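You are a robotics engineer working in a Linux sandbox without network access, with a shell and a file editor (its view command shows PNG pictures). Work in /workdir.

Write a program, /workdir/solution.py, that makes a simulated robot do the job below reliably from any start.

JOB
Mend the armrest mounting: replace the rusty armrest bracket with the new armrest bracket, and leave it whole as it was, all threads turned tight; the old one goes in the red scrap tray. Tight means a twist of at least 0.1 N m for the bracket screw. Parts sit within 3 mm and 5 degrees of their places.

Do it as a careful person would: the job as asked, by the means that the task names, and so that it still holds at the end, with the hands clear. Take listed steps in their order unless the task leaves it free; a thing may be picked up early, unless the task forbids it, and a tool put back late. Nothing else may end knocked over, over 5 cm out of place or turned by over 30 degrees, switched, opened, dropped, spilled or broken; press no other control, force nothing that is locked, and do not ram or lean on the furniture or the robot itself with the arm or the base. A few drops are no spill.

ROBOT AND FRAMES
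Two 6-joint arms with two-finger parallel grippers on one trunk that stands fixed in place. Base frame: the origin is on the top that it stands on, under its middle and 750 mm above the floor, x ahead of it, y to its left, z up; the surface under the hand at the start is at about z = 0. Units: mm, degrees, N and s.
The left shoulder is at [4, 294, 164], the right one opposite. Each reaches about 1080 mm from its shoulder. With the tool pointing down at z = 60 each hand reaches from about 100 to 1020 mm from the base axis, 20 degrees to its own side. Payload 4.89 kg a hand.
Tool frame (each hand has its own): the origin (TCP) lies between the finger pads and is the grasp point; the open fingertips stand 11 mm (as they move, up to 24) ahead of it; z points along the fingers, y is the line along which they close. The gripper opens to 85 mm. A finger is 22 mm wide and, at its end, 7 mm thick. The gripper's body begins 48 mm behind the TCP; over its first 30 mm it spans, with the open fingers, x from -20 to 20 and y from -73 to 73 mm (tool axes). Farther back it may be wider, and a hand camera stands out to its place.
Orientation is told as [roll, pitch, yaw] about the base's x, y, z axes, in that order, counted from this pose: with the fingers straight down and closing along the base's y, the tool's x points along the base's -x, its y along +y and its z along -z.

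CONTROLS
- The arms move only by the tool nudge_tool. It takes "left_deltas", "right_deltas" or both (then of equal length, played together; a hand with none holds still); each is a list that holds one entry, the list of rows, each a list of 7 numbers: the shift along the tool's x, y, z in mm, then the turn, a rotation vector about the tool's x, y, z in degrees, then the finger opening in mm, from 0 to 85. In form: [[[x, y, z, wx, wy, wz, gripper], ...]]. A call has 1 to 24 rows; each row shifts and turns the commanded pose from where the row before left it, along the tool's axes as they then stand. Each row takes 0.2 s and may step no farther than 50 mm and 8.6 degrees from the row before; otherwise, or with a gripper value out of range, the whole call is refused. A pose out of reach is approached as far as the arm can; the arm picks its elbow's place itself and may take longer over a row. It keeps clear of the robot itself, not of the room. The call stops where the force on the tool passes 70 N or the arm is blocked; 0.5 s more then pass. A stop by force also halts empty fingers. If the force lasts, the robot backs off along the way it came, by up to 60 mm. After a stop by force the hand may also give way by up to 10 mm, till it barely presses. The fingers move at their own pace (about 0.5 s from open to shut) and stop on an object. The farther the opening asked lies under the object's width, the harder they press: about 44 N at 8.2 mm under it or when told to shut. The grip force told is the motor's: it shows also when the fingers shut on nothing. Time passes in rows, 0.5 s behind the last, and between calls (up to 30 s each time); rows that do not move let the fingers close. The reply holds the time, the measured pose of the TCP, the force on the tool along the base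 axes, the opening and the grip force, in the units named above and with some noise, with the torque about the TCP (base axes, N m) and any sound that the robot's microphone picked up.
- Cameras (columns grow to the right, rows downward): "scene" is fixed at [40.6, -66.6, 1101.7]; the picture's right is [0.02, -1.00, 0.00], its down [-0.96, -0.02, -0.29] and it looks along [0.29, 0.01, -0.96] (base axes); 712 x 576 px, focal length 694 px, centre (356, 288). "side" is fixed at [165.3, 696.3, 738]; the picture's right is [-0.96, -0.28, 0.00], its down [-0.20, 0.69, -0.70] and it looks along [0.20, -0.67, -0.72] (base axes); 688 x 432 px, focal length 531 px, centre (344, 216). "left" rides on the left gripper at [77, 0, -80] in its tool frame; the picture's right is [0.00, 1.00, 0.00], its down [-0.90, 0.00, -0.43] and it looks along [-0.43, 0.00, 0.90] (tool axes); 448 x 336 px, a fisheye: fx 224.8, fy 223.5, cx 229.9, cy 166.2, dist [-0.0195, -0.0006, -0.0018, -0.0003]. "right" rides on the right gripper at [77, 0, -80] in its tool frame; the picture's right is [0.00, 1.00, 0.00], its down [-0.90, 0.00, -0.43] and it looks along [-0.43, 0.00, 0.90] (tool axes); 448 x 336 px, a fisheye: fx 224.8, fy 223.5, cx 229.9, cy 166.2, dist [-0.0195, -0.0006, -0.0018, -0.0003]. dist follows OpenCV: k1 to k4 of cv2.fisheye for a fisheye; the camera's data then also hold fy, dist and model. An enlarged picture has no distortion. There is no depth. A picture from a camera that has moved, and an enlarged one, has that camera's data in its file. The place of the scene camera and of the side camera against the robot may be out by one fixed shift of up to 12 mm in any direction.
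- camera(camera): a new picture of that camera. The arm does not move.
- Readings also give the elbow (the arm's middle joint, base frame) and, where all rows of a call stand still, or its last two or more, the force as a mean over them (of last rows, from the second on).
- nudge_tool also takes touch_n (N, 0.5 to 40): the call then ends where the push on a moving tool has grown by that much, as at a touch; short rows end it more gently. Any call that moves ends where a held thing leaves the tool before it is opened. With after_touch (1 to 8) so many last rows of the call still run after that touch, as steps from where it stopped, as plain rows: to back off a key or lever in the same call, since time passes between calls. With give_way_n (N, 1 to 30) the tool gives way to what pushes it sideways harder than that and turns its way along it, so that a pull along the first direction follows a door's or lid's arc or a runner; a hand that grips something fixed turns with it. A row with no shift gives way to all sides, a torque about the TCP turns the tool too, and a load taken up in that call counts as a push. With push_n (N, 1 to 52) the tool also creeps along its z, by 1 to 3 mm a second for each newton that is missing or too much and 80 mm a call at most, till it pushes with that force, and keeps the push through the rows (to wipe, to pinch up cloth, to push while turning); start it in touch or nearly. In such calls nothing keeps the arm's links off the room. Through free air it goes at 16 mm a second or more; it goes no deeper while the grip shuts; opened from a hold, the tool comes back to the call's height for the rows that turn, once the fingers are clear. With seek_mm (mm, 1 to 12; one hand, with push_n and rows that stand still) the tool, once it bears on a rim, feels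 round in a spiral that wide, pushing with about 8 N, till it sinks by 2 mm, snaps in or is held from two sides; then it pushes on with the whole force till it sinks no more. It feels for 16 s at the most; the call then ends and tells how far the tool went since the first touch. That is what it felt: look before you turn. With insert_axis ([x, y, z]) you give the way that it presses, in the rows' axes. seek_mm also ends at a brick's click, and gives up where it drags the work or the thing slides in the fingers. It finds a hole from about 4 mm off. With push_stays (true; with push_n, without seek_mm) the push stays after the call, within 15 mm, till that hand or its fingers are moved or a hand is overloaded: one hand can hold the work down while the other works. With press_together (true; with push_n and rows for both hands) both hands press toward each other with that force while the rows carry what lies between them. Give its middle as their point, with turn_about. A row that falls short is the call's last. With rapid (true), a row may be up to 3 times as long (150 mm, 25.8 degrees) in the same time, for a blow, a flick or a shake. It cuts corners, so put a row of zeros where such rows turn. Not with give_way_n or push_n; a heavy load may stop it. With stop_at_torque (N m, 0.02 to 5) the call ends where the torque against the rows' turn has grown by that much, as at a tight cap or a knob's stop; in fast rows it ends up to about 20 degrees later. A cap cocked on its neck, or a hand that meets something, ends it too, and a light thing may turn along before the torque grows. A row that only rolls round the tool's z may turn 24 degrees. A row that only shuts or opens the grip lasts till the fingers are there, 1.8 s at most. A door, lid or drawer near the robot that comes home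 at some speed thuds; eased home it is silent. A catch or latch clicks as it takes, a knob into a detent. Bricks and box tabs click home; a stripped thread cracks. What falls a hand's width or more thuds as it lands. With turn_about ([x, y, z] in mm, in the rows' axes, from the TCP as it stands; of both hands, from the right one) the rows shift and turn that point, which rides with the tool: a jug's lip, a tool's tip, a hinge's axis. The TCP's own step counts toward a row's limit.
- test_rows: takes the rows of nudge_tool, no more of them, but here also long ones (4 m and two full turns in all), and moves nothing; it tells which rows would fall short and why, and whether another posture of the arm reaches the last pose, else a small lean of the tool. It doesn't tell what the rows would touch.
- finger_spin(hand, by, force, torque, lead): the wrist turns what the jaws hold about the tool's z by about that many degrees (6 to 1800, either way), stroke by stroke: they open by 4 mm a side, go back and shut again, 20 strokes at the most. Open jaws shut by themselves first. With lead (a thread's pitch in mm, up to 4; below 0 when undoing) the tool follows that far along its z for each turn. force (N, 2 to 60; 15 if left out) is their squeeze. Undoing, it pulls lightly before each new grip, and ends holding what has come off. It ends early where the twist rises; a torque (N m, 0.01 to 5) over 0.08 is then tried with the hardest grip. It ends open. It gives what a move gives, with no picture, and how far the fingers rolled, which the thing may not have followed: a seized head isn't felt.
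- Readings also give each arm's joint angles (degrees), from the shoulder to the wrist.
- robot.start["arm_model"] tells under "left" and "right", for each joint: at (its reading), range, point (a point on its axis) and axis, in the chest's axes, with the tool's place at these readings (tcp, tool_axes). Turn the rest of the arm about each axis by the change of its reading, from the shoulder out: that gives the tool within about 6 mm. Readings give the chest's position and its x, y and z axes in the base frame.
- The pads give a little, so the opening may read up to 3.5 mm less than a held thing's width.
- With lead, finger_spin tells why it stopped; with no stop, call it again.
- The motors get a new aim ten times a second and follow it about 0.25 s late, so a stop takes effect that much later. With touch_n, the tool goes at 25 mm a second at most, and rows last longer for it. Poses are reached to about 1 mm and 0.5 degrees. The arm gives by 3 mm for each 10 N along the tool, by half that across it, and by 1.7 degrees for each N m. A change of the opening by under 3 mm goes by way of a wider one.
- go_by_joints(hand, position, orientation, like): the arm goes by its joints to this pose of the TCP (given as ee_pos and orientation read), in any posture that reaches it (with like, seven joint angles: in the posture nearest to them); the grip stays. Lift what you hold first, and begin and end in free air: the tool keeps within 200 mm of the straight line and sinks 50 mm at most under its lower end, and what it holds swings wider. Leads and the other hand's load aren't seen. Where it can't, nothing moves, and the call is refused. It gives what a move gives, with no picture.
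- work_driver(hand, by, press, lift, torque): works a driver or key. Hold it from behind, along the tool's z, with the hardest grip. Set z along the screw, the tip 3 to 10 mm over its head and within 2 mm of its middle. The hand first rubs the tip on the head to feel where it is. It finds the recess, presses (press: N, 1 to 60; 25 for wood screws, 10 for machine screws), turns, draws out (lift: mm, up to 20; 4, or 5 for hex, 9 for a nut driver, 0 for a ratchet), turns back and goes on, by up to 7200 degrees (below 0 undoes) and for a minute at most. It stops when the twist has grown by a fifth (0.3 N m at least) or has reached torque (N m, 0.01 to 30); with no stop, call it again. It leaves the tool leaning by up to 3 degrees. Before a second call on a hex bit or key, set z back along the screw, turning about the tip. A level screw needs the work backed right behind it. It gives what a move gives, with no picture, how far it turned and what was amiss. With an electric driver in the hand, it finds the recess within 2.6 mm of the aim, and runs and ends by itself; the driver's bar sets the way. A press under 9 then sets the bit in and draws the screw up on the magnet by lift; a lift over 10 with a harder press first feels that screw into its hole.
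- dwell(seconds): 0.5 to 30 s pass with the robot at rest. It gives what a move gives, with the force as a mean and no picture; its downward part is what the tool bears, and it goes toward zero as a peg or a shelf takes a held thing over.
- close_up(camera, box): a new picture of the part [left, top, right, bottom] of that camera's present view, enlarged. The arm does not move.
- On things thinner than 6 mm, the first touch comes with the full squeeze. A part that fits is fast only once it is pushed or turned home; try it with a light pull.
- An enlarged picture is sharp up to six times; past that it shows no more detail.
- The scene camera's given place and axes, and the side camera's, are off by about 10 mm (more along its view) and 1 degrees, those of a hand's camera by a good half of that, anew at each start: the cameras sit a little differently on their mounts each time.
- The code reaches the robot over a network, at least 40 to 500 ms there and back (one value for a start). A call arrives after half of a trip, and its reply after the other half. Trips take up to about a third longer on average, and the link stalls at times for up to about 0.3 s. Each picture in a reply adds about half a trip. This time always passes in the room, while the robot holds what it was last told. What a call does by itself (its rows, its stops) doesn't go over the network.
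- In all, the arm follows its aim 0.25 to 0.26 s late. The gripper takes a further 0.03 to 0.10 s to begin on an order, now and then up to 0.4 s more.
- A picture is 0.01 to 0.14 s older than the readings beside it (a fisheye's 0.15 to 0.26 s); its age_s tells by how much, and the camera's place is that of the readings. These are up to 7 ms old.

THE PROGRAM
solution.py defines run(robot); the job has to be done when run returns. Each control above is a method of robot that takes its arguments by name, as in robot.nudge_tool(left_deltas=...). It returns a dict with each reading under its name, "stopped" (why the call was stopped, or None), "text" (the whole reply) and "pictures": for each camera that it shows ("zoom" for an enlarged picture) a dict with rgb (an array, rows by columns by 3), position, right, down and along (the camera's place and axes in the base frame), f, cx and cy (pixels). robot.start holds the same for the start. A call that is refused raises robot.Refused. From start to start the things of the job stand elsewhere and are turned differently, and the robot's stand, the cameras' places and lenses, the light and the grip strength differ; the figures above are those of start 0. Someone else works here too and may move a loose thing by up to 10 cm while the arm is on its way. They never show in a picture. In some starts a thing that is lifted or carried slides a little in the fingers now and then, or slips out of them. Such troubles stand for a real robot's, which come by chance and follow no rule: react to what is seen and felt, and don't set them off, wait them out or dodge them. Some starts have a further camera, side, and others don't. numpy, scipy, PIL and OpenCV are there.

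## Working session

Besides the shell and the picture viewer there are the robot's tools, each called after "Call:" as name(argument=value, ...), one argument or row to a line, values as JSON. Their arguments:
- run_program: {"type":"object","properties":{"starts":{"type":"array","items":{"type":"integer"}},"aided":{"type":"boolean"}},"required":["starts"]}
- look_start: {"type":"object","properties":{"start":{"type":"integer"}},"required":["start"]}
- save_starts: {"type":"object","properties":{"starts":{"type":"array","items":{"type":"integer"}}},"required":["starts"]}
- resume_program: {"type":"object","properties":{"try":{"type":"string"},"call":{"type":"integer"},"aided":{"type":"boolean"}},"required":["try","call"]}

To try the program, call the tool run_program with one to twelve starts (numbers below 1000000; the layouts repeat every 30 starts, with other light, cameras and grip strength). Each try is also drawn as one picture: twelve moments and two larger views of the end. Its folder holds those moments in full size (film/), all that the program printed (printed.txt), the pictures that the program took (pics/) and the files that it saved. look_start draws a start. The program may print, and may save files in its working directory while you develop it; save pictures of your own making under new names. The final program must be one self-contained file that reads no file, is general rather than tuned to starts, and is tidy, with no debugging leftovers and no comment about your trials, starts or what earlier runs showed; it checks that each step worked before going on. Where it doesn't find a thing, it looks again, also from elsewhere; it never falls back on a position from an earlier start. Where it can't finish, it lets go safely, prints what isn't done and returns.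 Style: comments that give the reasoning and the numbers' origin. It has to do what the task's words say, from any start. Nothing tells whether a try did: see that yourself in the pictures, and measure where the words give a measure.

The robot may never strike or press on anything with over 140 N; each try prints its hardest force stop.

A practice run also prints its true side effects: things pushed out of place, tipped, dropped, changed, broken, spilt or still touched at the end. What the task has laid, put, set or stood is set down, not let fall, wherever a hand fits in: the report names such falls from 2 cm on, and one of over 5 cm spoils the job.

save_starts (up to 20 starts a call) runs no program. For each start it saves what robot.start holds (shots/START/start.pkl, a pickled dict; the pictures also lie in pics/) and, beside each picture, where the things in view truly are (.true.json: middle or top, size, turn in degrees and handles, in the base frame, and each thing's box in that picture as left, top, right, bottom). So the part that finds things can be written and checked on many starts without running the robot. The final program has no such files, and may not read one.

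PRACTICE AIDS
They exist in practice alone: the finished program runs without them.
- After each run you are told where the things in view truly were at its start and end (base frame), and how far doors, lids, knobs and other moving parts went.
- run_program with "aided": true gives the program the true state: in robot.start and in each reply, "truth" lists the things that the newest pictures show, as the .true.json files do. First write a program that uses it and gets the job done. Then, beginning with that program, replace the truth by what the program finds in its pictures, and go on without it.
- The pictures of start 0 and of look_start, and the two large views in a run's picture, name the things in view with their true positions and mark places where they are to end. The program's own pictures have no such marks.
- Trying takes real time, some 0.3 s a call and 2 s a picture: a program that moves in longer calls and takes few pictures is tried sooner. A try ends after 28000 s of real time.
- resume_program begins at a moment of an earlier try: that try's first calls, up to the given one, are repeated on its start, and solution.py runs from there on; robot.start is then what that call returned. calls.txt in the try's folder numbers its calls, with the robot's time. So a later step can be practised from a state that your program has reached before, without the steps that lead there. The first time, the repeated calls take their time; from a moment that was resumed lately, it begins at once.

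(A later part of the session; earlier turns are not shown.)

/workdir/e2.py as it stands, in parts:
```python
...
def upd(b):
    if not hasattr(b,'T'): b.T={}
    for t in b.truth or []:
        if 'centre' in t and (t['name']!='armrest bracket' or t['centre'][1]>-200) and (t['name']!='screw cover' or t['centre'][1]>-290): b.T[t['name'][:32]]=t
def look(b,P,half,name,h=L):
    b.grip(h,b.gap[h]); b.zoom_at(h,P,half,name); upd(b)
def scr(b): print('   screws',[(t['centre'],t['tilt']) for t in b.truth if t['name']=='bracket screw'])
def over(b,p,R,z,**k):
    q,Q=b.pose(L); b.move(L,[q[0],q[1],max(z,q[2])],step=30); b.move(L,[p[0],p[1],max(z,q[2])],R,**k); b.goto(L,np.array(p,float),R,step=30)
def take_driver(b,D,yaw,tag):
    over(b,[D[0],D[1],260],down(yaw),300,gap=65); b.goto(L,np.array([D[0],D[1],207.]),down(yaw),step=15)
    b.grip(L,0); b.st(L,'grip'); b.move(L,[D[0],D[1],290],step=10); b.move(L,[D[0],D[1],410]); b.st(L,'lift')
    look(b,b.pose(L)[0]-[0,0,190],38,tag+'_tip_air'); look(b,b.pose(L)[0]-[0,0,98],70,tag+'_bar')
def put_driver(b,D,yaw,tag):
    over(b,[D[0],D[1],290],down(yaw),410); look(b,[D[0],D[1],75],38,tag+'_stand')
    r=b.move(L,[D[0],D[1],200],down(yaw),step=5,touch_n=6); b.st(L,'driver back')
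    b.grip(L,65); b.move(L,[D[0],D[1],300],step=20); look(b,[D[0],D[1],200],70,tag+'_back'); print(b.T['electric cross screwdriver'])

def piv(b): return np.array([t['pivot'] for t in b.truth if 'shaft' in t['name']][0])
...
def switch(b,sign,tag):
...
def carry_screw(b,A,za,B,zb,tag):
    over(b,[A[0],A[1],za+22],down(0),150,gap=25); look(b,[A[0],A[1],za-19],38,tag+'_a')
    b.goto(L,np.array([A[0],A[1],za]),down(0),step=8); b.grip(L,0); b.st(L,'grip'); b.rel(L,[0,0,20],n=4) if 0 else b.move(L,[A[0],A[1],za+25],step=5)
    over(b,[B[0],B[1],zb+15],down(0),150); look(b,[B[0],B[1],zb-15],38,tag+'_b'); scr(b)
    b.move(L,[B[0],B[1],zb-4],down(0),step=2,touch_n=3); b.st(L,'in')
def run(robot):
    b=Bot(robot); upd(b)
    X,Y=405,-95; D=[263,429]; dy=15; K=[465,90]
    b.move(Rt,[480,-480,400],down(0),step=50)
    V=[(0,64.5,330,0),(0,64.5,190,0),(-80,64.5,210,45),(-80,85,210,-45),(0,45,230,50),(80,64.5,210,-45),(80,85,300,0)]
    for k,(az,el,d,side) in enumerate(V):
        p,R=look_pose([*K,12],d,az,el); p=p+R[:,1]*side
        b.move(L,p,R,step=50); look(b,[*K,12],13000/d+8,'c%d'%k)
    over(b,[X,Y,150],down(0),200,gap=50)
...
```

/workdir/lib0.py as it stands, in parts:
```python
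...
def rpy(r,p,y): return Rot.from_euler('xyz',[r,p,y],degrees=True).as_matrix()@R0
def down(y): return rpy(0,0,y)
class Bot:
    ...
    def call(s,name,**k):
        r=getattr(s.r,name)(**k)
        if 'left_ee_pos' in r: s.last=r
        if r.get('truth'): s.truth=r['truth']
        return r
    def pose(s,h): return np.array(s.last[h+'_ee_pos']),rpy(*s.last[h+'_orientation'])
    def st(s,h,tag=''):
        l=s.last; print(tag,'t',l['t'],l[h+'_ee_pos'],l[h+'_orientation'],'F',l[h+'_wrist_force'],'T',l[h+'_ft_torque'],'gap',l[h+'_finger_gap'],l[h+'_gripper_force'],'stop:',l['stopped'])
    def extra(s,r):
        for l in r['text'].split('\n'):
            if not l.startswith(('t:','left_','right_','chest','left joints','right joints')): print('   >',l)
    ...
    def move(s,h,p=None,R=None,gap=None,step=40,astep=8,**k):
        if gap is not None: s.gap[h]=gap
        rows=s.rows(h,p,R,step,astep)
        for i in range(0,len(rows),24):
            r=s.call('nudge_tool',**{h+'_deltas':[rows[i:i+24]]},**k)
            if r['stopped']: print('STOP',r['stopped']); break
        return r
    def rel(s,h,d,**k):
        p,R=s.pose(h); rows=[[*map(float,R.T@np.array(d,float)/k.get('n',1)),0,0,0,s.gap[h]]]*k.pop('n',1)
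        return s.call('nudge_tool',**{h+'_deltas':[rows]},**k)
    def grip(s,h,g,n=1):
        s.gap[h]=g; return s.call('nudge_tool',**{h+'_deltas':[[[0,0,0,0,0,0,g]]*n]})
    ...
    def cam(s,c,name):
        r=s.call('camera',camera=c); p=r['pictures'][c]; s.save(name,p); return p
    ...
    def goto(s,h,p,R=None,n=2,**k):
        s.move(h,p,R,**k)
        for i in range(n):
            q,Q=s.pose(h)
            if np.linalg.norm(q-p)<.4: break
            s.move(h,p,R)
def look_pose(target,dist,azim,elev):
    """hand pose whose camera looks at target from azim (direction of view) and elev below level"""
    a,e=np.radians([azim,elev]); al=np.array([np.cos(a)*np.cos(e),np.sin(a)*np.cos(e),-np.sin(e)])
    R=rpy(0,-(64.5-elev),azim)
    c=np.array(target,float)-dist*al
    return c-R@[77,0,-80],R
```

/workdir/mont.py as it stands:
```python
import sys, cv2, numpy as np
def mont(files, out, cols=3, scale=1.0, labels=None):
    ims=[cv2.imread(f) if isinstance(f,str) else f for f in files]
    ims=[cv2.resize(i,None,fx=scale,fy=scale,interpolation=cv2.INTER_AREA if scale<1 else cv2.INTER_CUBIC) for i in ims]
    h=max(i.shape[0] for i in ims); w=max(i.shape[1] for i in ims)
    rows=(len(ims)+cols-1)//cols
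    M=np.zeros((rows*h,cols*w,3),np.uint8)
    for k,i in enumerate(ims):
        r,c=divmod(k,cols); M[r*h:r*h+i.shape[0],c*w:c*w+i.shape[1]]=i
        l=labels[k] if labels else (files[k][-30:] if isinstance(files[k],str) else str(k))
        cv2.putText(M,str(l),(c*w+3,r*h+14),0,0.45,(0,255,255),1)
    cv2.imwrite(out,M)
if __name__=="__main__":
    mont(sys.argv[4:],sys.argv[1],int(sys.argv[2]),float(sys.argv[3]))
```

```bash
cd /workdir; cut -c1-260 runs/014_start0/printed.txt | sed -n 1,140p
```

```text
STOP stopped in row 5 (left hand): the force on the tool changed by as much as was asked; the commanded pose now lies on the row's line, as far along as the tool got
grip t 57.5 [262.6, 429.1, 206.8] [-0.1, -0.2, 15.0] F [0.1, -0.3, 0.4] T [0.01, 0.02, 0.01] gap 42.2 43.5 stop: None
lift t 61.1 [262.9, 428.4, 408.7] [-0.1, -0.2, 15.0] F [-1.2, -0.4, -3.2] T [0.0, 0.01, 0.01] gap 42.2 43.7 stop: None
aim err [ 2.  1. -4.]
STOP stopped in row 7 (left hand): the force on the tool changed by as much as was asked; the commanded pose now lies on the row's line, as far along as the tool got
touch t 75.9 [340.0, -93.2, 283.4] [0.2, 0.0, -0.1] F [0.2, -0.1, -3.1] T [-0.02, 0.01, 0.0] gap 42.2 43.9 stop: stopped in row 7 (left hand): the force on the tool changed by as much as was asked; the commanded pose now lies on the row's line, as far along as
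push t 78.9 [340.8, -94.3, 286.9] [-0.8, -0.2, -0.1] F [0.6, -0.8, 12.2] T [-0.18, -0.24, 0.0] gap 42.2 43.6 stop: None
push t 81.9 [339.8, -93.8, 287.2] [-0.3, 0.0, -0.1] F [-1.9, -0.8, 10.0] T [-0.22, 0.13, 0.03] gap 42.2 43.6 stop: None
push t 84.9 [340.5, -93.7, 287.5] [-0.4, -0.1, -0.1] F [-0.5, -1.5, 10.1] T [-0.18, 0.1, -0.01] gap 42.2 43.1 stop: None
   screws [([339.0, -95.0, 78.0], 0)]
aim err [ 2.  1. -4.]
STOP stopped in row 7 (left hand): the force on the tool changed by as much as was asked; the commanded pose now lies on the row's line, as far along as the tool got
touch t 96.4 [408.8, -93.4, 283.8] [0.3, -0.2, -0.1] F [-0.4, 0.0, -3.7] T [-0.01, 0.04, 0.01] gap 42.2 43.1 stop: stopped in row 7 (left hand): the force on the tool changed by as much as was asked; the commanded pose now lies on the row's line, as far along 
push t 99.4 [407.7, -94.3, 284.7] [-0.3, 0.3, -0.2] F [-2.3, 0.2, 11.8] T [0.09, 0.39, -0.02] gap 42.2 43.7 stop: None
push t 102.4 [407.8, -94.2, 286.5] [-0.4, 0.0, -0.2] F [-0.7, -0.2, 8.6] T [-0.01, 0.24, 0.0] gap 42.2 42.9 stop: None
push t 105.4 [407.8, -94.2, 286.5] [-0.4, 0.0, -0.2] F [-0.7, -0.2, 8.1] T [-0.02, 0.2, -0.01] gap 42.2 43.3 stop: None
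   screws [([405.0, -95.0, 78.0], 0)]
aim err [ 2. -1. -4.]
STOP stopped in row 9 (left hand): the force on the tool changed by as much as was asked; the commanded pose now lies on the row's line, as far along as the tool got
touch t 117.4 [472.9, -94.9, 282.5] [-0.1, 0.1, -0.2] F [0.0, 0.2, -3.0] T [0.0, -0.04, 0.01] gap 42.2 42.5 stop: stopped in row 9 (left hand): the force on the tool changed by as much as was asked; the commanded pose now lies on the row's line, as far along a
push t 120.4 [473.4, -94.9, 285.3] [-0.1, 0.0, -0.2] F [-0.1, 0.7, 11.5] T [0.15, 0.1, -0.02] gap 42.2 43.1 stop: None
push t 123.4 [472.9, -94.7, 287.5] [-0.3, -0.1, -0.2] F [0.3, 0.8, 9.2] T [0.04, 0.01, -0.03] gap 42.2 43.5 stop: None
push t 126.4 [473.6, -94.9, 287.3] [-0.2, 0.1, -0.2] F [0.1, 1.2, 9.4] T [0.12, 0.15, 0.0] gap 42.2 42.9 stop: None
   screws [([471.0, -95.0, 78.0], 0)]
STOP stopped in row 18 (left hand): the force on the tool changed by as much as was asked; the commanded pose now lies on the row's line, as far along as the tool got
driver back t 141.4 [263.1, 429.4, 210.7] [-0.4, -0.4, 15.1] F [0.4, -1.2, -2.1] T [-0.24, -0.09, 0.01] gap 42.2 43.4 stop: stopped in row 18 (left hand): the force on the tool changed by as much as was asked; the commanded pose now lies on the row's line, as 
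{'name': 'electric cross screwdriver', 'centre': [265.0, 430.0, 159.0], 'size': [42.0, 42.0, 134.0], 'yaw': 15.0, 'tilt': 1, 'foot_top_z': [91.0, 227.0]}
grip t 164.6 [339.5, -94.9, 103.1] [-0.1, 0.3, 0.2] F [-0.5, 0.5, 0.1] T [0.0, 0.0, 0.02] gap 10.7 43.8 stop: None
   screws [([464.0, 56.0, 26.0], 0)]
STOP stopped in row 9 (left hand): the force on the tool changed by as much as was asked; the commanded pose now lies on the row's line, as far along as the tool got
in t 174.6 [465.2, 54.7, 37.0] [0.1, 0.2, 0.2] F [-0.3, 0.6, 0.1] T [-0.06, -0.01, -0.01] gap 10.7 44.0 stop: stopped in row 9 (left hand): the force on the tool changed by as much as was asked; the commanded pose now lies on the row's line, as far along as th
grip t 187.2 [404.3, -95.1, 102.2] [0.2, 0.0, -0.3] F [0.8, 0.0, 0.2] T [0.0, -0.03, 0.03] gap 10.0 44.2 stop: None
   screws [([466.0, 90.0, 27.0], 0)]
STOP stopped in row 10 (left hand): the force on the tool changed by as much as was asked; the commanded pose now lies on the row's line, as far along as the tool got
in t 198.2 [464.9, 91.2, 36.2] [0.4, 0.1, 0.2] F [0.5, -0.5, -0.7] T [-0.01, 0.01, -0.02] gap 10.0 43.8 stop: stopped in row 10 (left hand): the force on the tool changed by as much as was asked; the commanded pose now lies on the row's line, as far along as t
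grip t 211.9 [470.3, -95.5, 101.5] [0.4, 0.2, -0.2] F [-0.7, 1.8, -0.6] T [0.04, 0.0, 0.01] gap 10.9 44.1 stop: None
   screws [([466.0, 123.0, 28.0], 3)]
STOP stopped in row 10 (left hand): the force on the tool changed by as much as was asked; the commanded pose now lies on the row's line, as far along as the tool got
in t 223.0 [465.4, 123.2, 36.2] [0.0, 0.0, 0.0] F [0.3, 0.5, 0.8] T [0.01, 0.0, -0.03] gap 10.9 43.9 stop: stopped in row 10 (left hand): the force on the tool changed by as much as was asked; the commanded pose now lies on the row's line, as far along as the 
   screws [([465.0, 55.0, 12.0], 0), ([466.0, 91.0, 12.0], 0), ([466.0, 124.0, 12.0], 0)]
rusty grip t 242.9 [404.2, -33.7, 102.3] [0.2, -0.2, 90.3] F [-2.3, 0.3, 3.2] T [0.12, 0.13, -0.08] gap 48.1 43.8 stop: None
 t 244.9 [404.9, -32.9, 130.2] [0.2, 0.2, 90.3] F [0.0, -0.4, -4.9] T [0.19, 0.01, -0.02] gap 48.1 43.7 stop: None
 t 246.7 [404.3, -35.2, 178.2] [0.1, 0.2, 90.4] F [0.4, -0.4, -4.4] T [0.18, 0.01, 0.03] gap 48.1 43.7 stop: None
{'name': 'rusty armrest bracket', 'centre': [404.0, -71.0, 152.0], 'size': [98.0, 176.0, 42.0], 'yaw': -90.0, 'tilt': 4, 'foot_top_z': [127.0, 178.0]}
tray t 257.0 [242.5, 291.5, 54.8] [-0.1, 0.1, 89.9] F [0.5, 0.8, -4.9] T [0.19, 0.01, 0.0] gap 48.1 43.9 stop: None
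{'name': 'rusty armrest bracket', 'centre': [242.0, 254.0, 21.0], 'size': [98.0, 176.0, 42.0], 'yaw': -90.0, 'tilt': 9, 'foot_top_z': [-8.0, 50.0]}
new grip t 290.7 [313.6, 123.9, 60.5] [0.4, -0.2, 74.9] F [-2.0, 1.7, -0.6] T [-0.12, -0.15, -0.02] gap 48.2 44.3 stop: None
 t 299.5 [404.1, -34.5, 121.8] [0.0, -0.3, 89.8] F [0.0, -0.2, -4.0] T [0.19, -0.02, -0.01] gap 48.2 43.8 stop: None
{'name': 'armrest bracket', 'centre': [404.0, -71.0, 98.0], 'size': [98.0, 176.0, 42.0], 'yaw': -90.0, 'tilt': 0, 'foot_top_z': [77.0, 120.0]}
STOP stopped in row 12 (left hand): the force on the tool changed by as much as was asked; the commanded pose now lies on the row's line, as far along as the tool got
on pins t 302.7 [405.8, -33.8, 102.2] [0.4, 0.2, 89.7] F [1.3, -0.2, -2.4] T [0.17, -0.01, -0.02] gap 48.2 44.1 stop: stopped in row 12 (left hand): the force on the tool changed by as much as was asked; the commanded pose now lies on the row's line, as far al
{'name': 'armrest bracket', 'centre': [405.0, -70.0, 79.0], 'size': [98.0, 176.0, 42.0], 'yaw': -90.0, 'tilt': 0, 'foot_top_z': [58.0, 100.0]}
grip t 322.2 [465.2, 55.5, 36.9] [0.1, 0.1, -0.2] F [-0.5, -0.3, 0.3] T [-0.03, -0.01, -0.01] gap 10.8 43.8 stop: None
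STOP stopped in row 1 (left hand): the held thing left the tool; the commanded pose is now the measured one
   screws []
STOP stopped in row 2 (left hand): the force on the tool changed by as much as was asked; the commanded pose now lies on the row's line, as far along as the tool got
in t 331.3 [339.4, -95.2, 123.6] [0.2, 0.1, -0.1] F [0.9, 2.4, 6.4] T [0.04, 0.03, -0.03] gap 0.0 33.7 stop: stopped in row 2 (left hand): the force on the tool changed by as much as was asked; the commanded pose now lies on the row's line, as far along as the
grip t 344.1 [464.8, 89.9, 37.2] [0.0, 0.2, 0.0] F [-0.3, 0.3, -0.5] T [-0.01, 0.0, 0.0] gap 10.5 43.9 stop: None
   screws [([406.0, -95.0, 92.0], 1)]
in t 355.8 [406.0, -94.8, 99.3] [0.0, 0.3, 0.0] F [0.6, 0.2, 0.4] T [-0.02, -0.05, 0.03] gap 10.5 43.8 stop: None
spin t 374.3 [405.2, -94.9, 94.8] [-0.2, 0.4, -10.0] F [0.3, -0.2, 0.0] T [0.0, -0.02, -0.03] gap 0.1 36.0 stop: the grip shut on nothing
   > fingers rolled: 190.0
   > strokes: 2
   > stopped: the grip shut on nothing
grip t 387.3 [464.5, 124.5, 37.3] [-0.2, -0.2, -0.1] F [1.4, 1.1, 0.6] T [-0.04, 0.0, 0.02] gap 10.8 43.4 stop: None
   screws [([472.0, -95.0, 92.0], 1)]
STOP stopped in row 10 (left hand): the force on the tool changed by as much as was asked; the commanded pose now lies on the row's line, as far along as the tool got
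in t 399.2 [470.3, -95.5, 103.3] [0.3, 0.1, -0.1] F [-0.5, 0.1, 1.1] T [0.02, 0.0, -0.01] gap 10.8 43.8 stop: stopped in row 10 (left hand): the force on the tool changed by as much as was asked; the commanded pose now lies on the row's line, as far along as t
   screws [([465.0, 52.0, 15.0], 55), ([472.0, -95.0, 78.0], 0)]
grip t 418.4 [262.8, 428.9, 207.1] [0.0, 0.0, 15.1] F [0.4, 0.8, 0.8] T [-0.04, 0.04, -0.02] gap 42.0 43.4 stop: None
lift t 422.2 [262.3, 430.3, 410.7] [0.0, 0.0, 15.0] F [-0.1, 0.7, -3.2] T [-0.04, 0.03, -0.03] gap 42.0 44.1 stop: None
fork t 438.7 [420.2, 40.6, 330.4] [1.3, -80.2, 43.8] F [-0.5, 0.2, -0.4] T [0.0, -0.01, 0.0] gap 85.2 0.0 stop: None
[-5.0]
bar t 445.6 [435.7, 25.3, 329.3] [-1.0, -79.9, 46.0] F [-0.8, 0.2, 0.2] T [0.02, 0.03, -0.02] gap 85.2 0.0 stop: None
 t 445.6 [420.0, 40.0, 429.7] [-0.3, 0.3, 44.9] F [-0.4, 0.5, -3.4] T [-0.03, 0.03, 0.01] gap 42.0 43.8 stop: None
   > heard: click
[5.0]
bar t 447.6 [434.6, 24.0, 330.0] [-1.0, -79.9, 46.0] F [0.3, 0.0, 0.0] T [-0.01, 0.01, -0.01] gap 85.2 0.0 stop: None
 t 447.6 [420.0, 40.0, 429.7] [-0.3, 0.3, 44.9] F [-0.6, 0.6, -2.9] T [-0.02, 0.0, -0.03] gap 42.0 43.7 stop: None
[5.0]
aim err [ 3.  1. -3.]
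touch t 466.4 [340.9, -92.9, 283.0] [-0.3, 0.4, 0.2] F [-0.4, 0.2, -3.3] T [-0.02, 0.05, 0.0] gap 42.0 43.5 stop: None
push t 469.5 [341.0, -93.3, 225.9] [-0.3, 0.4, 0.2] F [-0.1, -0.2, -3.3] T [0.02, -0.04, 0.01] gap 42.0 43.4 stop: None
push t 472.5 [341.6, -93.1, 215.8] [-0.2, -0.1, 0.2] F [1.5, 2.1, 8.2] T [0.2, -0.14, 0.04] gap 42.0 43.7 stop: None
push t 475.5 [341.6, -93.2, 215.7] [-0.1, -0.1, 0.3] F [1.1, 1.9, 7.5] T [0.25, -0.15, 0.05] gap 42.0 44.0 stop: None
   screws []
aim err [ 3.  0. -3.]
touch t 489.0 [407.6, -94.9, 283.3] [0.0, 0.0, 0.3] F [0.5, -0.3, -3.2] T [0.01, 0.03, 0.01] gap 42.0 43.9 stop: None
push t 492.0 [407.7, -95.3, 224.9] [0.0, 0.0, 0.3] F [0.0, -0.6, -4.1] T [0.0, 0.01, -0.03] gap 42.0 43.6 stop: None
push t 495.0 [408.9, -94.7, 205.4] [0.6, -0.5, -0.1] F [0.8, 1.6, 9.2] T [0.43, -0.06, 0.01] gap 42.0 43.8 stop: None
push t 498.0 [408.7, -95.0, 205.4] [0.7, -0.8, -0.1] F [1.1, 2.6, 8.8] T [0.4, -0.25, 0.0] gap 42.0 44.0 stop: None
   screws []
aim err [ 4.  0. -4.]
STOP stopped in row 8 (left hand): the force on the tool changed by as much as was asked; the commanded pose now lies on the row's line, as far along as the tool got
touch t 510.5 [476.2, -94.3, 288.4] [0.1, 0.0, -0.1] F [-0.6, 0.1, -2.3] T [0.0, 0.02, -0.01] gap 42.0 43.6 stop: stopped in row 8 (left hand): the force on the tool changed by as much as was asked; the commanded pose now lies on the row's line, as far along a
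push t 513.5 [475.9, -94.5, 287.3] [0.0, -0.3, -0.1] F [-0.7, 0.5, 9.3] T [0.01, 0.06, 0.02] gap 42.0 44.1 stop: None
push t 516.5 [476.3, -94.4, 287.3] [0.0, -0.4, -0.1] F [0.2, 1.7, 10.2] T [0.15, -0.04, 0.03] gap 42.0 43.6 stop: None
push t 519.5 [476.7, -94.0, 287.3] [0.0, -0.4, -0.1] F [0.2, 1.2, 9.0] T [0.03, -0.08, 0.03] gap 42.0 43.8 stop: None
   screws [([474.0, -94.0, 78.0], 0)]
fork t 535.5 [421.6, 39.5, 330.8] [-0.1, -80.0, 45.4] F [-0.2, -0.5, -0.4] T [-0.05, 0.0, -0.05] gap 85.2 0.0 stop: None
[5.0]
bar t 542.6 [405.0, 55.3, 329.9] [0.1, -80.0, 44.7] F [0.2, -0.9, -0.3] T [-0.03, -0.02, -0.01] gap 85.2 0.5 stop: None
 t 542.6 [420.4, 39.9, 430.3] [0.1, -0.4, 45.0] F [-0.3, 1.1, -3.5] T [0.07, 0.08, 0.02] gap 42.0 43.3 stop: None
   > heard: click
[-5.0]
bar t 544.4 [405.0, 55.2, 330.0] [0.0, -80.0, 44.8] F [1.3, 0.3, 0.3] T [0.03, 0.01, 0.0] gap 85.2 0.1 stop: None
 t 544.4 [420.3, 39.9, 430.4] [0.0, -0.4, 45.0] F [-1.0, 1.1, -4.3] T [0.05, 0.05, 0.01] gap 42.0 44.3 stop: None
[-5.0]
STOP stopped in row 17 (left hand): the force on the tool changed by as much as was asked; the commanded pose now lies on the row's line, as far along as the tool got
driver back t 562.8 [263.4, 428.1, 214.3] [-0.1, -0.6, 15.1] F [2.1, -0.2, -2.1] T [0.02, -0.4, -0.04] gap 42.0 43.6 stop: stopped in row 17 (left hand): the force on the tool changed by as much as was asked; the commanded pose now lies on the row's line, as f
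{'name': 'electric cross screwdriver', 'centre': [265.0, 429.0, 159.0], 'size': [42.0, 42.0, 134.0], 'yaw': 15.0, 'tilt': 1, 'foot_top_z': [92.0, 226.0]}
{'name': 'screw cover', 'centre': [420.0, -253.0, 79.0], 'size': [32.0, 168.0, 17.0], 'yaw': -80.0, 'tilt': 0, 'foot_top_z': [70.0, 87.0]}
STOP stopped in row 4 (left hand): the force on the tool changed by as much as was asked; the commanded pose now lies on the row's line, as far along as the tool got
cover on t 596.6 [405.8, -95.0, 116.6] [-0.1, -0.6, 0.1] F [-0.9, 0.7, 1.1] T [-0.01, -0.01, -0.02] gap 31.5 44.1 stop: stopped in row 4 (left hand): the force on the tool changed by as much as was asked; the commanded pose now lies on the row's line, as far a
```

```bash
cd /workdir; sed -n '275,300p' runs/014_start0/calls.txt | cut -c1-250; head -3 runs/014_start0/calls.txt | cut -c1-300
```

```text
275 311.8 s close_up
276 312.7 s nudge_tool
277 314.1 s nudge_tool
278 315.7 s nudge_tool
279 316.5 s nudge_tool
280 317.3 s nudge_tool
281 318.2 s nudge_tool
282 318.3 s close_up
283 319.6 s nudge_tool
284 320.4 s nudge_tool
285 321.2 s nudge_tool
286 322.2 s nudge_tool
287 324.0 s nudge_tool
288 324.8 s nudge_tool
289 326.8 s nudge_tool
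290 327.8 s nudge_tool
291 328.6 s nudge_tool
292 329.4 s nudge_tool
293 330.2 s nudge_tool
294 330.3 s close_up
295 331.3 s nudge_tool
296 332.7 s nudge_tool
297 333.5 s nudge_tool
298 334.3 s nudge_tool
299 336.3 s nudge_tool
300 337.7 s nudge_tool
1 1.6 s nudge_tool
2 2.8 s nudge_tool
3 3.6 s nudge_tool
```

View /workdir/start0/pics/000_scene.png

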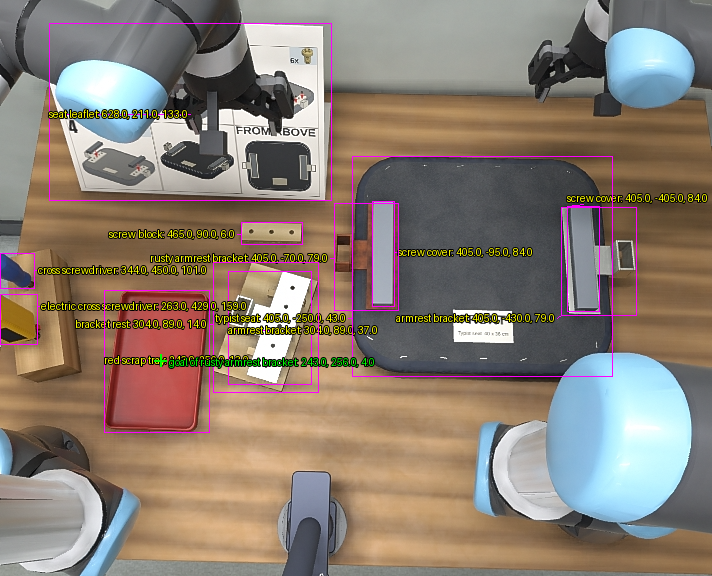

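```bash
cd /workdir; python3 - <<'E'
s=open('e2.py').read()
head=s[:s.index('def run(robot):')]
head=head.replace("q,Q=b.pose(L); b.move(L,[q[0],q[1],max(z,q[2])],step=30);","q,Q=b.pose(L)\n    while b.move(L,[q[0],q[1],max(z,q[2])],step=30)['stopped']: b.st(L,'again')\n   ")
body='''
def drive2(b,P,top,tag,first):
    over(b,[P[0],P[1],top+205+8],down(0),410 if first else 310); look(b,[P[0],P[1],82],38,tag+'_aim')
    e=np.array([P[0],P[1],top+4])-piv(b); print('aim err',e)
    b.goto(L,b.pose(L)[0]+e,down(0))
    r=b.move(L,b.pose(L)[0]-[0,0,12],step=1,touch_n=3); b.st(L,'touch')
    if r['stopped']:
      for i in range(8):
        r=b.call('nudge_tool',left_deltas=[[[0,0,0,0,0,0,0]]*5],push_n=12); b.st(L,'push'); b.extra(r)
    b.rel(L,[0,0,15]); look(b,[P[0],P[1],82],38,tag+'_done'); scr(b); print([t for t in b.truth if 'centre' not in t])
def run(robot):
    b=Bot(robot); upd(b); b.gap[L]=25
    X,Y=405,-95; D=[263,429]; dy=15; K=[465,90]
    A=[465,56]
    b.goto(L,np.array([A[0],A[1],37.5]),down(0),step=8); b.grip(L,0); b.st(L,'grip'); b.move(L,[A[0],A[1],62.5],step=5); b.st(L,'lift')
    r=b.move(L,[A[0],A[1],150],step=30); b.st(L,'lift2'); b.extra(r)
    if r['stopped']:
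        b.move(L,[A[0],A[1],150],gap=60)
        for k,(az,el,d) in enumerate([(0,64.5,190),(0,85,190),(-80,64.5,190),(80,64.5,190)]):
            p,R=look_pose([*A,12],d,az,el); p[2]=max(p[2],120)
            b.move(L,p,R,step=50); look(b,[*A,12],40,'fallen%d'%k); scr(b)
    else:
        over(b,[X-66,Y,118],down(0),150); b.move(L,[X-66,Y,99],down(0),step=2,touch_n=3); b.st(L,'in'); b.grip(L,22); b.rel(L,[0,0,30])
    for k,u in ((1,0),(2,66)):
        carry_screw(b,[K[0]+.5,K[1]+34*(k-1)],37.5,[X+u,Y],103,'in%d'%k)
        if k==2: r=b.call('finger_spin',hand=L,by=360,lead=1.0,force=15); b.st(L,'spin'); b.extra(r)
        b.grip(L,22); b.rel(L,[0,0,30])
    over(b,[X+45,Y,180],down(0),180); look(b,[X,Y,75],110,'screws_loose'); scr(b); print([t for t in b.truth if 'centre' not in t])
    take_driver(b,D,dy,'d2')
    switch(b,1,'sw1')
    for k,u in ((1,0),(2,66)): drive2(b,[X+u,Y],85,'do%d'%k,k==1)
    put_driver(b,D,dy,'d2')
    over(b,[X+45,Y,180],down(0),300); look(b,[X,Y,75],110,'screws_tight')
    over(b,[X+85,Y-110,180],down(0),180,gap=50); look(b,[X+40,Y-110,87],120,'cover_lying'); C=b.T['screw cover']; print(C)
    over(b,[*C['centre'][:2],110],down(C['yaw']+90),150); b.goto(L,np.array([*C['centre'][:2],96.]),down(C['yaw']+90),step=5); b.grip(L,0)
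    over(b,[420,40,330],down(0),330)
    p,R=look_pose([420,40,312],170,90,-25); b.move(Rt,p+[0,-80,60],R,step=50); b.move(Rt,p,R); b.st(Rt); look(b,[420,40,312],120,'cover_under',Rt); b.move(Rt,p+[0,-80,60],R,step=50); b.move(Rt,[480,-480,400],down(0))
    over(b,[X,Y,120],down(0),140); look(b,[X-30,Y,105],130,'cover_held2')
    b.move(L,[X,Y,95],down(0),step=2,touch_n=5); b.st(L,'cover on'); b.grip(L,50); b.rel(L,[0,0,45])
    over(b,[X+45,Y,200],down(0),200); look(b,[X,Y,85],110,'end')
'''
body=body.replace("p,R=look_pose([420,40,312],170,90,-25); b.move(Rt,p+[0,-80,60],R,step=50); b.move(Rt,p,R); b.st(Rt); look(b,[420,40,312],120,'cover_under',Rt); b.move(Rt,p+[0,-80,60],R,step=50); b.move(Rt,[480,-480,400],down(0))",
"b.move(L,[420,40,330],rpy(-80,0,0)); b.grip(L,0); b.cam(Rt,'cu_r'); p,R=look_pose([420,30,330],230,80,25); b.move(Rt,p+[0,-40,60],R,step=50); b.move(Rt,p,R); b.st(Rt); look(b,[420,30,330],110,'cover_under',Rt); b.move(Rt,p+[0,-40,60],R,step=50); b.move(Rt,[480,-480,400],down(0)); b.move(L,[420,40,330],down(0))")
open('e3.py','w').write(head+body)
open('solution.py','w').write(open('lib0.py').read()+head+body)
E
python3 -c "
import solution as s, numpy as np
print(s.rpy(-80,0,0)[:,2], s.look_pose([420,30,330],230,80,25))"; grep -n "def over" -A4 solution.py
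```

```text
[ 0.         -0.98480775 -0.17364818] (array([402.95652852, -66.65832993, 414.45025649]), array([[-0.1339912 , -0.98480775,  0.11045382],
       [-0.75990187,  0.17364818,  0.62641476],
       [-0.63607822,  0.        , -0.77162458]]))
80:def over(b,p,R,z,**k):
81-    q,Q=b.pose(L)
82-    while b.move(L,[q[0],q[1],max(z,q[2])],step=30)['stopped']: b.st(L,'again')
83-    b.move(L,[p[0],p[1],max(z,q[2])],R,**k); b.goto(L,np.array(p,float),R,step=30)
84-def take_driver(b,D,yaw,tag):
```

Call:
resume_program(
  try="014_start0",
  call=281,
  aided=true,
)

```text
start 0: the program crashed; ended at 460 s after 119 calls; force stops 0; side effects: none; picture: runs/015_start0/film.png
truly, at the start (base frame, mm): armrest bracket middle [304.0, 89.0, 37.0], turned -105.0 degrees; armrest bracket middle [405.0, -430.0, 79.0], turned 90.0 degrees; screw cover middle [405.0, -95.0, 84.0], turned -90.0 degrees; screw cover middle [405.0, -405.0, 84.0], turned -90.0 degrees; rusty armrest bracket middle [405.0, -70.0, 79.0], turned -90.0 degrees; scrap top [243.0, 256.0, 4.0], turned -90.0 degrees; typist seat middle [405.0, -250.0, 43.0], turned -90.0 degrees; seat leaflet middle [628.0, 211.0, 133.0], turned -91.0 degrees; screw block middle [465.0, 90.0, 6.0], turned -90.0 degrees; bracket rest middle [304.0, 89.0, 14.0], turned -105.0 degrees; electric cross screwdriver middle [263.0, 429.0, 159.0], turned 15.0 degrees; cross screwdriver middle [344.0, 450.0, 101.0], turned 15.0 degrees; red scrap tray middle [243.0, 256.0, 13.0], turned -90.0 degrees
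truly, at the end (base frame, mm): armrest bracket middle [406.0, -70.0, 79.0], turned -90.0 degrees; armrest bracket middle [405.0, -430.0, 79.0], turned 90.0 degrees; bracket screw middle [466.0, 56.0, 12.0], turned 123.0 degrees; bracket screw middle [406.0, -95.0, 78.0], turned -76.0 degrees; bracket screw middle [472.0, -95.0, 77.0], turned -158.0 degrees; screw cover middle [444.0, -204.0, 79.0], turned -90.0 degrees; screw cover middle [405.0, -405.0, 84.0], turned -90.0 degrees; rusty armrest bracket middle [242.0, 254.0, 21.0], turned -90.0 degrees; scrap top [242.0, 255.0, 4.0], turned -90.0 degrees; typist seat middle [405.0, -250.0, 43.0], turned -90.0 degrees; screw block middle [465.0, 89.0, 6.0], turned -90.0 degrees; bracket rest middle [304.0, 89.0, 14.0], turned -105.0 degrees
truly, parts that move: way bar (green end pushed in: it drives in; red: o slides from -5 (shut) to 5 (open) mm: -5 at the start, -5 to -5 on the way, -5 at the end; electric cross screwdriver shaft turns from 0 (shut) to 360 (open) degrees: 0 at the start, 0 to 13677.9 on the way, 13677.9 at the end
 0.0, 0.0] gap 10.8 43.7 stop: None
   screws [([472.0, -95.0, 93.0], 7)]
STOP stopped in row 9 (left hand): the force on the tool changed by as much as was asked; the commanded pose now lies on the row's line, as far along as the tool got
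in t 384.6 [471.1, -95.2, 103.2] [0.3, 0.3, -0.2] F [0.4, 0.6, -0.6] T [0.0, 0.01, 0.02] gap 10.8 43.6 stop: stopped in row 9 (left hand): the force on the tool changed by as much as was asked; the commanded pose now lies on the row's line, as far along as the tool got
spin t 402.9 [470.9, -94.8, 103.5] [0.2, 0.3, 179.6] F [1.1, -0.5, -0.9] T [0.01, -0.03, -0.01] gap 16.9 0.0 stop: None
   > fingers rolled: 360.0
   > strokes: 3
   screws [([466.0, 56.0, 12.0], 0), ([406.0, -95.0, 78.0], 0), ([472.0, -95.0, 77.0], 0)]
[{'name': 'scrap', 'top': [242.0, 255.0, 4.0], 'size': [134.0, 214.0], 'yaw': -90.0}]
grip t 420.5 [442.7, -90.5, 296.9] [-2.3, 0.2, 143.0] F [1.1, -0.7, 0.0] T [-0.02, -0.02, 0.03] gap 0.0 25.7 stop: None
lift t 425.0 [412.3, -21.9, 299.7] [-3.2, 0.0, 145.3] F [0.4, 0.5, -0.3] T [-0.01, 0.0, 0.0] gap 0.0 25.6 stop: None
fork t 439.7 [420.2, 39.6, 330.3] [0.2, -80.0, 44.4] F [-0.2, 0.1, -0.6] T [0.01, -0.05, 0.0] gap 85.2 0.0 stop: None
[]
bar t 446.5 [435.3, 24.1, 329.6] [0.1, -80.0, 45.0] F [0.0, 0.2, 0.4] T [0.02, -0.02, 0.02] gap 85.2 0.1 stop: None
 t 446.5 [408.6, -23.4, 430.1] [-4.0, 0.1, 144.8] F [-1.1, -0.4, 0.2] T [0.03, -0.01, 0.01] gap 0.0 25.2 stop: None
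[]
bar t 448.4 [435.0, 25.1, 329.3] [0.1, -80.0, 45.0] F [0.0, 0.1, -0.4] T [0.02, -0.01, 0.02] gap 85.2 0.1 stop: None
 t 448.4 [408.6, -23.4, 430.1] [-4.0, 0.1, 144.8] F [0.4, 0.6, -0.5] T [-0.01, -0.03, -0.02] gap 0.0 25.3 stop: None
[]
Traceback (most recent call last):
  File "solution.py", line 147, in run
    for k,u in ((1,0),(2,66)): drive2(b,[X+u,Y],85,'do%d'%k,k==1)
                               ~~~~~~^^^^^^^^^^^^^^^^^^^^^^^^^^^^
  File "solution.py", line 120, in drive2
    e=np.array([P[0],P[1],top+4])-piv(b); print('aim err',e)
                                  ~~~^^^
  File "solution.py", line 93, in piv
    def piv(b): return np.array([t['pivot'] for t in b.truth if 'shaft' in t['name']][0])
                                ~~~~~~~~~~~~~~~~~~~~~~~~~~~~~~~~~~~~~~~~~~~~~~~~~~~~~^^^
IndexError: list index out of range
```

```bash
cd /workdir; cut -c1-230 runs/015_start0/printed.txt | head -24; python3 mont.py v/a.png 4 0.8 runs/015_start0/{fallen0,fallen1,fallen2,fallen3,in1_a,in1_b,in2_b,screws_loose}.png
```

```text
grip t 322.2 [465.4, 55.9, 37.4] [-0.2, 0.0, 0.1] F [-0.1, 0.0, 0.0] T [0.01, -0.02, 0.0] gap 10.8 44.3 stop: None
lift t 324.0 [465.2, 56.8, 62.2] [-0.2, 0.0, 0.1] F [0.5, -0.5, 0.4] T [0.01, -0.01, 0.01] gap 0.0 34.9 stop: None
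STOP stopped in row 1 (left hand): the held thing left the tool; the commanded pose is now the measured one
lift2 t 324.8 [465.3, 56.7, 62.7] [-0.3, 0.0, 0.1] F [-0.6, 0.2, -0.4] T [-0.02, 0.01, -0.03] gap 0.0 35.1 stop: stopped in row 1 (left hand): the held thing left the tool; the commanded pose is now the measured one
   > stopped in row 1 (left hand): the held thing left the tool; the commanded pose is now the measured one
   screws [([466.0, 56.0, 12.0], 0), ([466.0, 91.0, 12.0], 0)]
   screws [([466.0, 56.0, 12.0], 0), ([466.0, 91.0, 12.0], 0)]
   screws [([466.0, 56.0, 12.0], 0), ([466.0, 91.0, 12.0], 0)]
   screws [([466.0, 56.0, 12.0], 0), ([466.0, 91.0, 12.0], 0)]
grip t 350.7 [466.1, 90.2, 37.9] [-0.2, -0.4, 0.0] F [0.6, 0.0, 0.0] T [-0.04, -0.02, 0.01] gap 10.5 44.3 stop: None
   screws [([405.0, -95.0, 91.0], 1)]
STOP stopped in row 8 (left hand): the force on the tool changed by as much as was asked; the commanded pose now lies on the row's line, as far along as the tool got
in t 361.2 [405.4, -94.7, 103.6] [0.0, 0.2, -0.3] F [-0.8, -0.1, -0.3] T [0.08, 0.04, -0.01] gap 10.5 44.3 stop: stopped in row 8 (left hand): the force on the tool changed by as much as was asked; the commanded pose now lies on t
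grip t 373.6 [465.3, 123.7, 37.0] [0.1, -0.2, 0.2] F [0.4, 0.0, 0.3] T [0.01, 0.0, 0.0] gap 10.8 43.7 stop: None
   screws [([472.0, -95.0, 93.0], 7)]
STOP stopped in row 9 (left hand): the force on the tool changed by as much as was asked; the commanded pose now lies on the row's line, as far along as the tool got
in t 384.6 [471.1, -95.2, 103.2] [0.3, 0.3, -0.2] F [0.4, 0.6, -0.6] T [0.0, 0.01, 0.02] gap 10.8 43.6 stop: stopped in row 9 (left hand): the force on the tool changed by as much as was asked; the commanded pose now lies on the r
spin t 402.9 [470.9, -94.8, 103.5] [0.2, 0.3, 179.6] F [1.1, -0.5, -0.9] T [0.01, -0.03, -0.01] gap 16.9 0.0 stop: None
   > fingers rolled: 360.0
   > strokes: 3
   screws [([466.0, 56.0, 12.0], 0), ([406.0, -95.0, 78.0], 0), ([472.0, -95.0, 77.0], 0)]
[{'name': 'scrap', 'top': [242.0, 255.0, 4.0], 'size': [134.0, 214.0], 'yaw': -90.0}]
grip t 420.5 [442.7, -90.5, 296.9] [-2.3, 0.2, 143.0] F [1.1, -0.7, 0.0] T [-0.02, -0.02, 0.03] gap 0.0 25.7 stop: None
lift t 425.0 [412.3, -21.9, 299.7] [-3.2, 0.0, 145.3] F [0.4, 0.5, -0.3] T [-0.01, 0.0, 0.0] gap 0.0 25.6 stop: None
```

View /workdir/v/a.png

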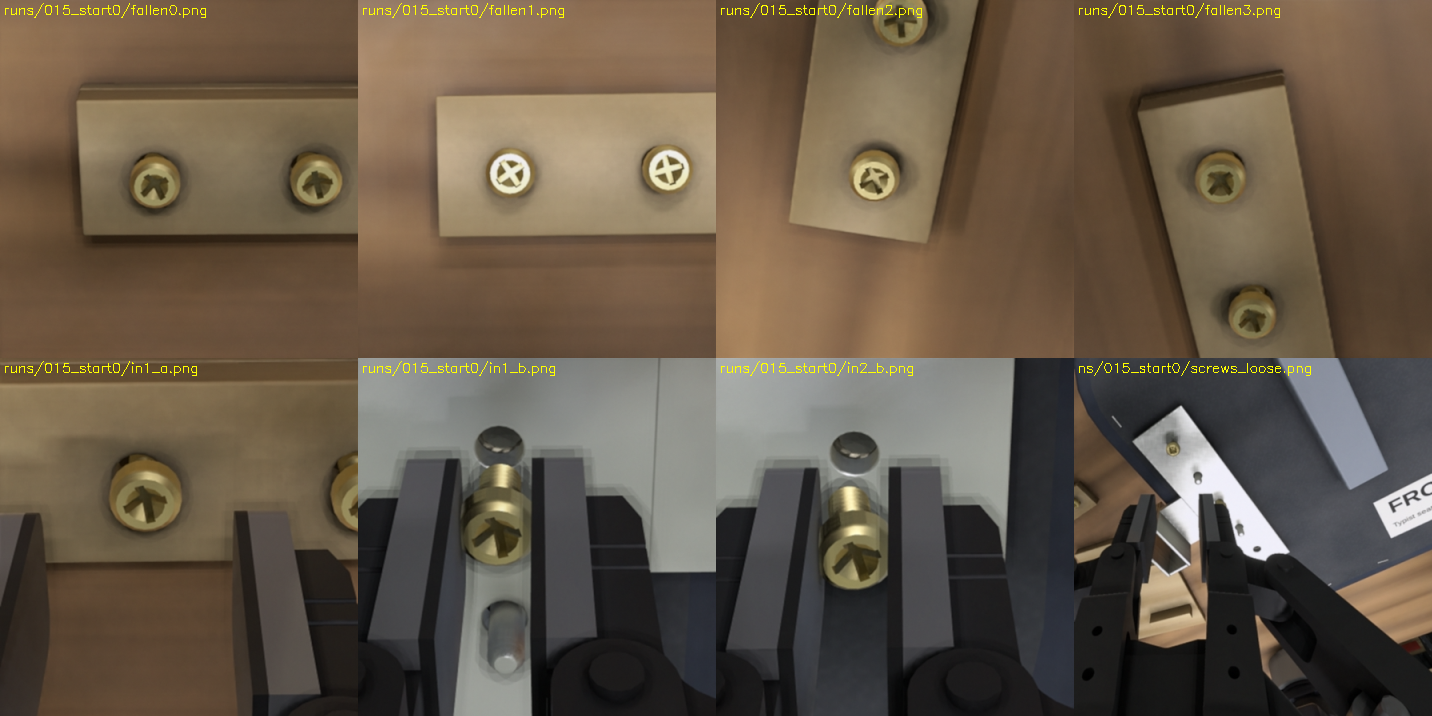

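```bash
cd /workdir; grep -n "finger_spin" -A4 runs/015_start0/calls.txt; python3 - <<'E'
s=open('e3.py').read()
i=s.index("    A=[465,56]"); j=s.index("    over(b,[X+45,Y,180],down(0),180); look(b,[X,Y,75],110,'screws_loose')")
s=s[:i]+"    print(b.last['left_joint angles']); b.gap[L]=22; b.rel(L,[0,0,40]); b.move(L,None,down(90 if b.last['left_joint angles'][6]>0 else -90)); print(b.last['left_joint angles'])\n"+s[j:]
open('solution.py','w').write(open('lib0.py').read()+s)
E
```

```text
343:343 402.9 s finger_spin
344-344 403.9 s nudge_tool
345-345 404.7 s nudge_tool
346-346 405.7 s nudge_tool
347-347 407.3 s nudge_tool
```

Call:
resume_program(
  try="015_start0",
  call=343,
  aided=true,
)

```text
start 0: the program ran to its end; ended at 546 s after 134 calls; force stops 0; side effects: none; picture: runs/016_start0/film.png
truly, at the start (base frame, mm): armrest bracket middle [304.0, 89.0, 37.0], turned -105.0 degrees; armrest bracket middle [405.0, -430.0, 79.0], turned 90.0 degrees; screw cover middle [405.0, -95.0, 84.0], turned -90.0 degrees; screw cover middle [405.0, -405.0, 84.0], turned -90.0 degrees; rusty armrest bracket middle [405.0, -70.0, 79.0], turned -90.0 degrees; scrap top [243.0, 256.0, 4.0], turned -90.0 degrees; typist seat middle [405.0, -250.0, 43.0], turned -90.0 degrees; seat leaflet middle [628.0, 211.0, 133.0], turned -91.0 degrees; screw block middle [465.0, 90.0, 6.0], turned -90.0 degrees; bracket rest middle [304.0, 89.0, 14.0], turned -105.0 degrees; electric cross screwdriver middle [263.0, 429.0, 159.0], turned 15.0 degrees; cross screwdriver middle [344.0, 450.0, 101.0], turned 15.0 degrees; red scrap tray middle [243.0, 256.0, 13.0], turned -90.0 degrees
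truly, at the end (base frame, mm): armrest bracket middle [405.0, -70.0, 79.0], turned -90.0 degrees; armrest bracket middle [405.0, -430.0, 79.0], turned 90.0 degrees; bracket screw middle [468.0, 58.0, 14.0], turned -167.0 degrees; bracket screw middle [466.0, 91.0, 12.0], turned -75.0 degrees; bracket screw middle [466.0, 124.0, 12.0], turned -159.0 degrees; screw cover middle [405.0, -95.0, 84.0], turned -90.0 degrees; screw cover middle [405.0, -405.0, 84.0], turned -90.0 degrees; rusty armrest bracket middle [242.0, 254.0, 21.0], turned -90.0 degrees; scrap top [242.0, 255.0, 4.0], turned -90.0 degrees; typist seat middle [405.0, -250.0, 43.0], turned -90.0 degrees; screw block middle [465.0, 89.0, 6.0], turned -90.0 degrees; bracket rest middle [304.0, 89.0, 14.0], turned -105.0 degrees; electric cross screwdriver shaft middle [466.0, 168.0, 21.0], turned to 13741.0 degrees (shut 0.0, open 360.0); way bar (green end pushed in: it drives in; red: o middle [445.0, 217.0, 21.0], slid to -5.0 (shut -5.0, open 5.0); seat leaflet middle [628.0, 211.0, 133.0], turned -91.0 degrees; electric cross screwdriver middle [434.0, 267.0, 21.0], turned 123.0 degrees
truly, parts that move: way bar (green end pushed in: it drives in; red: o slides from -5 (shut) to 5 (open) mm: -5 at the start, -5 to 5 on the way, -5 at the end; electric cross screwdriver shaft turns from 0 (shut) to 360 (open) degrees: 13760.5 at the start, 13741 to 13760.5 on the way, 13741 at the end
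[0.6, -0.3, -0.2] T [-0.01, 0.0, 0.03] gap 85.2 0.1 stop: None
[-5.0]
bar t 439.0 [434.4, 25.2, 329.6] [-0.4, -80.0, 45.2] F [-0.2, 0.4, 0.4] T [-0.04, 0.02, 0.01] gap 85.2 0.1 stop: None
 t 439.0 [419.5, 40.1, 429.9] [-0.1, -0.1, 45.1] F [0.8, 0.2, -3.4] T [0.01, 0.02, 0.04] gap 41.9 43.2 stop: None
   > heard: click
[5.0]
bar t 440.7 [434.4, 25.3, 329.6] [-0.4, -80.0, 45.2] F [1.3, 0.3, 0.7] T [0.0, 0.01, 0.0] gap 85.2 0.1 stop: None
 t 440.7 [419.5, 40.1, 429.9] [-0.1, -0.1, 45.1] F [-0.1, 0.6, -3.5] T [0.01, 0.02, -0.05] gap 41.9 43.8 stop: None
[5.0]
aim err [ 4.  0. -4.]
touch t 457.8 [407.1, -95.4, 281.9] [0.1, 0.2, 0.2] F [0.5, 1.1, -4.5] T [-0.02, 0.01, 0.0] gap 41.9 43.4 stop: None
   screws [([468.0, 58.0, 14.0], 52), ([466.0, 91.0, 12.0], 0), ([466.0, 124.0, 12.0], 0)]
[{'name': 'scrap', 'top': [242.0, 255.0, 4.0], 'size': [134.0, 214.0], 'yaw': -90.0}]
aim err [ 5. -1. -5.]
touch t 470.2 [474.8, -95.1, 281.3] [0.1, 0.1, 0.1] F [0.1, 0.8, -3.3] T [-0.02, -0.01, -0.02] gap 41.9 43.1 stop: None
   screws [([468.0, 58.0, 14.0], 52), ([466.0, 91.0, 12.0], 0), ([466.0, 124.0, 12.0], 0)]
[{'name': 'scrap', 'top': [242.0, 255.0, 4.0], 'size': [134.0, 214.0], 'yaw': -90.0}]
STOP stopped in row 5 (left hand): the force on the tool changed by as much as was asked; the commanded pose now lies on the row's line, as far along as the tool got
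driver back t 482.7 [261.3, 427.8, 275.3] [0.0, -0.1, 14.8] F [0.0, -0.2, -2.3] T [-0.05, 0.05, 0.02] gap 41.9 43.2 stop: stopped in row 5 (left hand): the force on the tool changed by as much as was asked; the commanded pose now lies on the row's line, as far along as the tool got
{'name': 'electric cross screwdriver', 'centre': [434.0, 267.0, 21.0], 'size': [42.0, 42.0, 134.0], 'yaw': 123.0, 'tilt': 90, 'foot_top_z': [0.0, 42.0]}
{'name': 'screw cover', 'centre': [444.0, -204.0, 79.0], 'size': [32.0, 168.0, 17.0], 'yaw': -90.0, 'tilt': 0, 'foot_top_z': [70.0, 87.0]}
 t 522.8 [402.5, -66.1, 414.8] [0.4, -39.8, 79.5] F [-1.2, -0.3, -0.7] T [0.01, -0.04, 0.0] gap 85.2 0.1 stop: None
STOP stopped in row 11 (left hand): the force on the tool changed by as much as was asked; the commanded pose now lies on the row's line, as far along as the tool got
cover on t 539.9 [405.0, -94.7, 103.4] [-0.1, -0.1, 0.1] F [3.4, 0.4, -3.1] T [-0.11, 0.3, 0.07] gap 31.8 43.3 stop: stopped in row 11 (left hand): the force on the tool changed by as much as was asked; the commanded pose now lies on the row's line, as far along as the tool got
```

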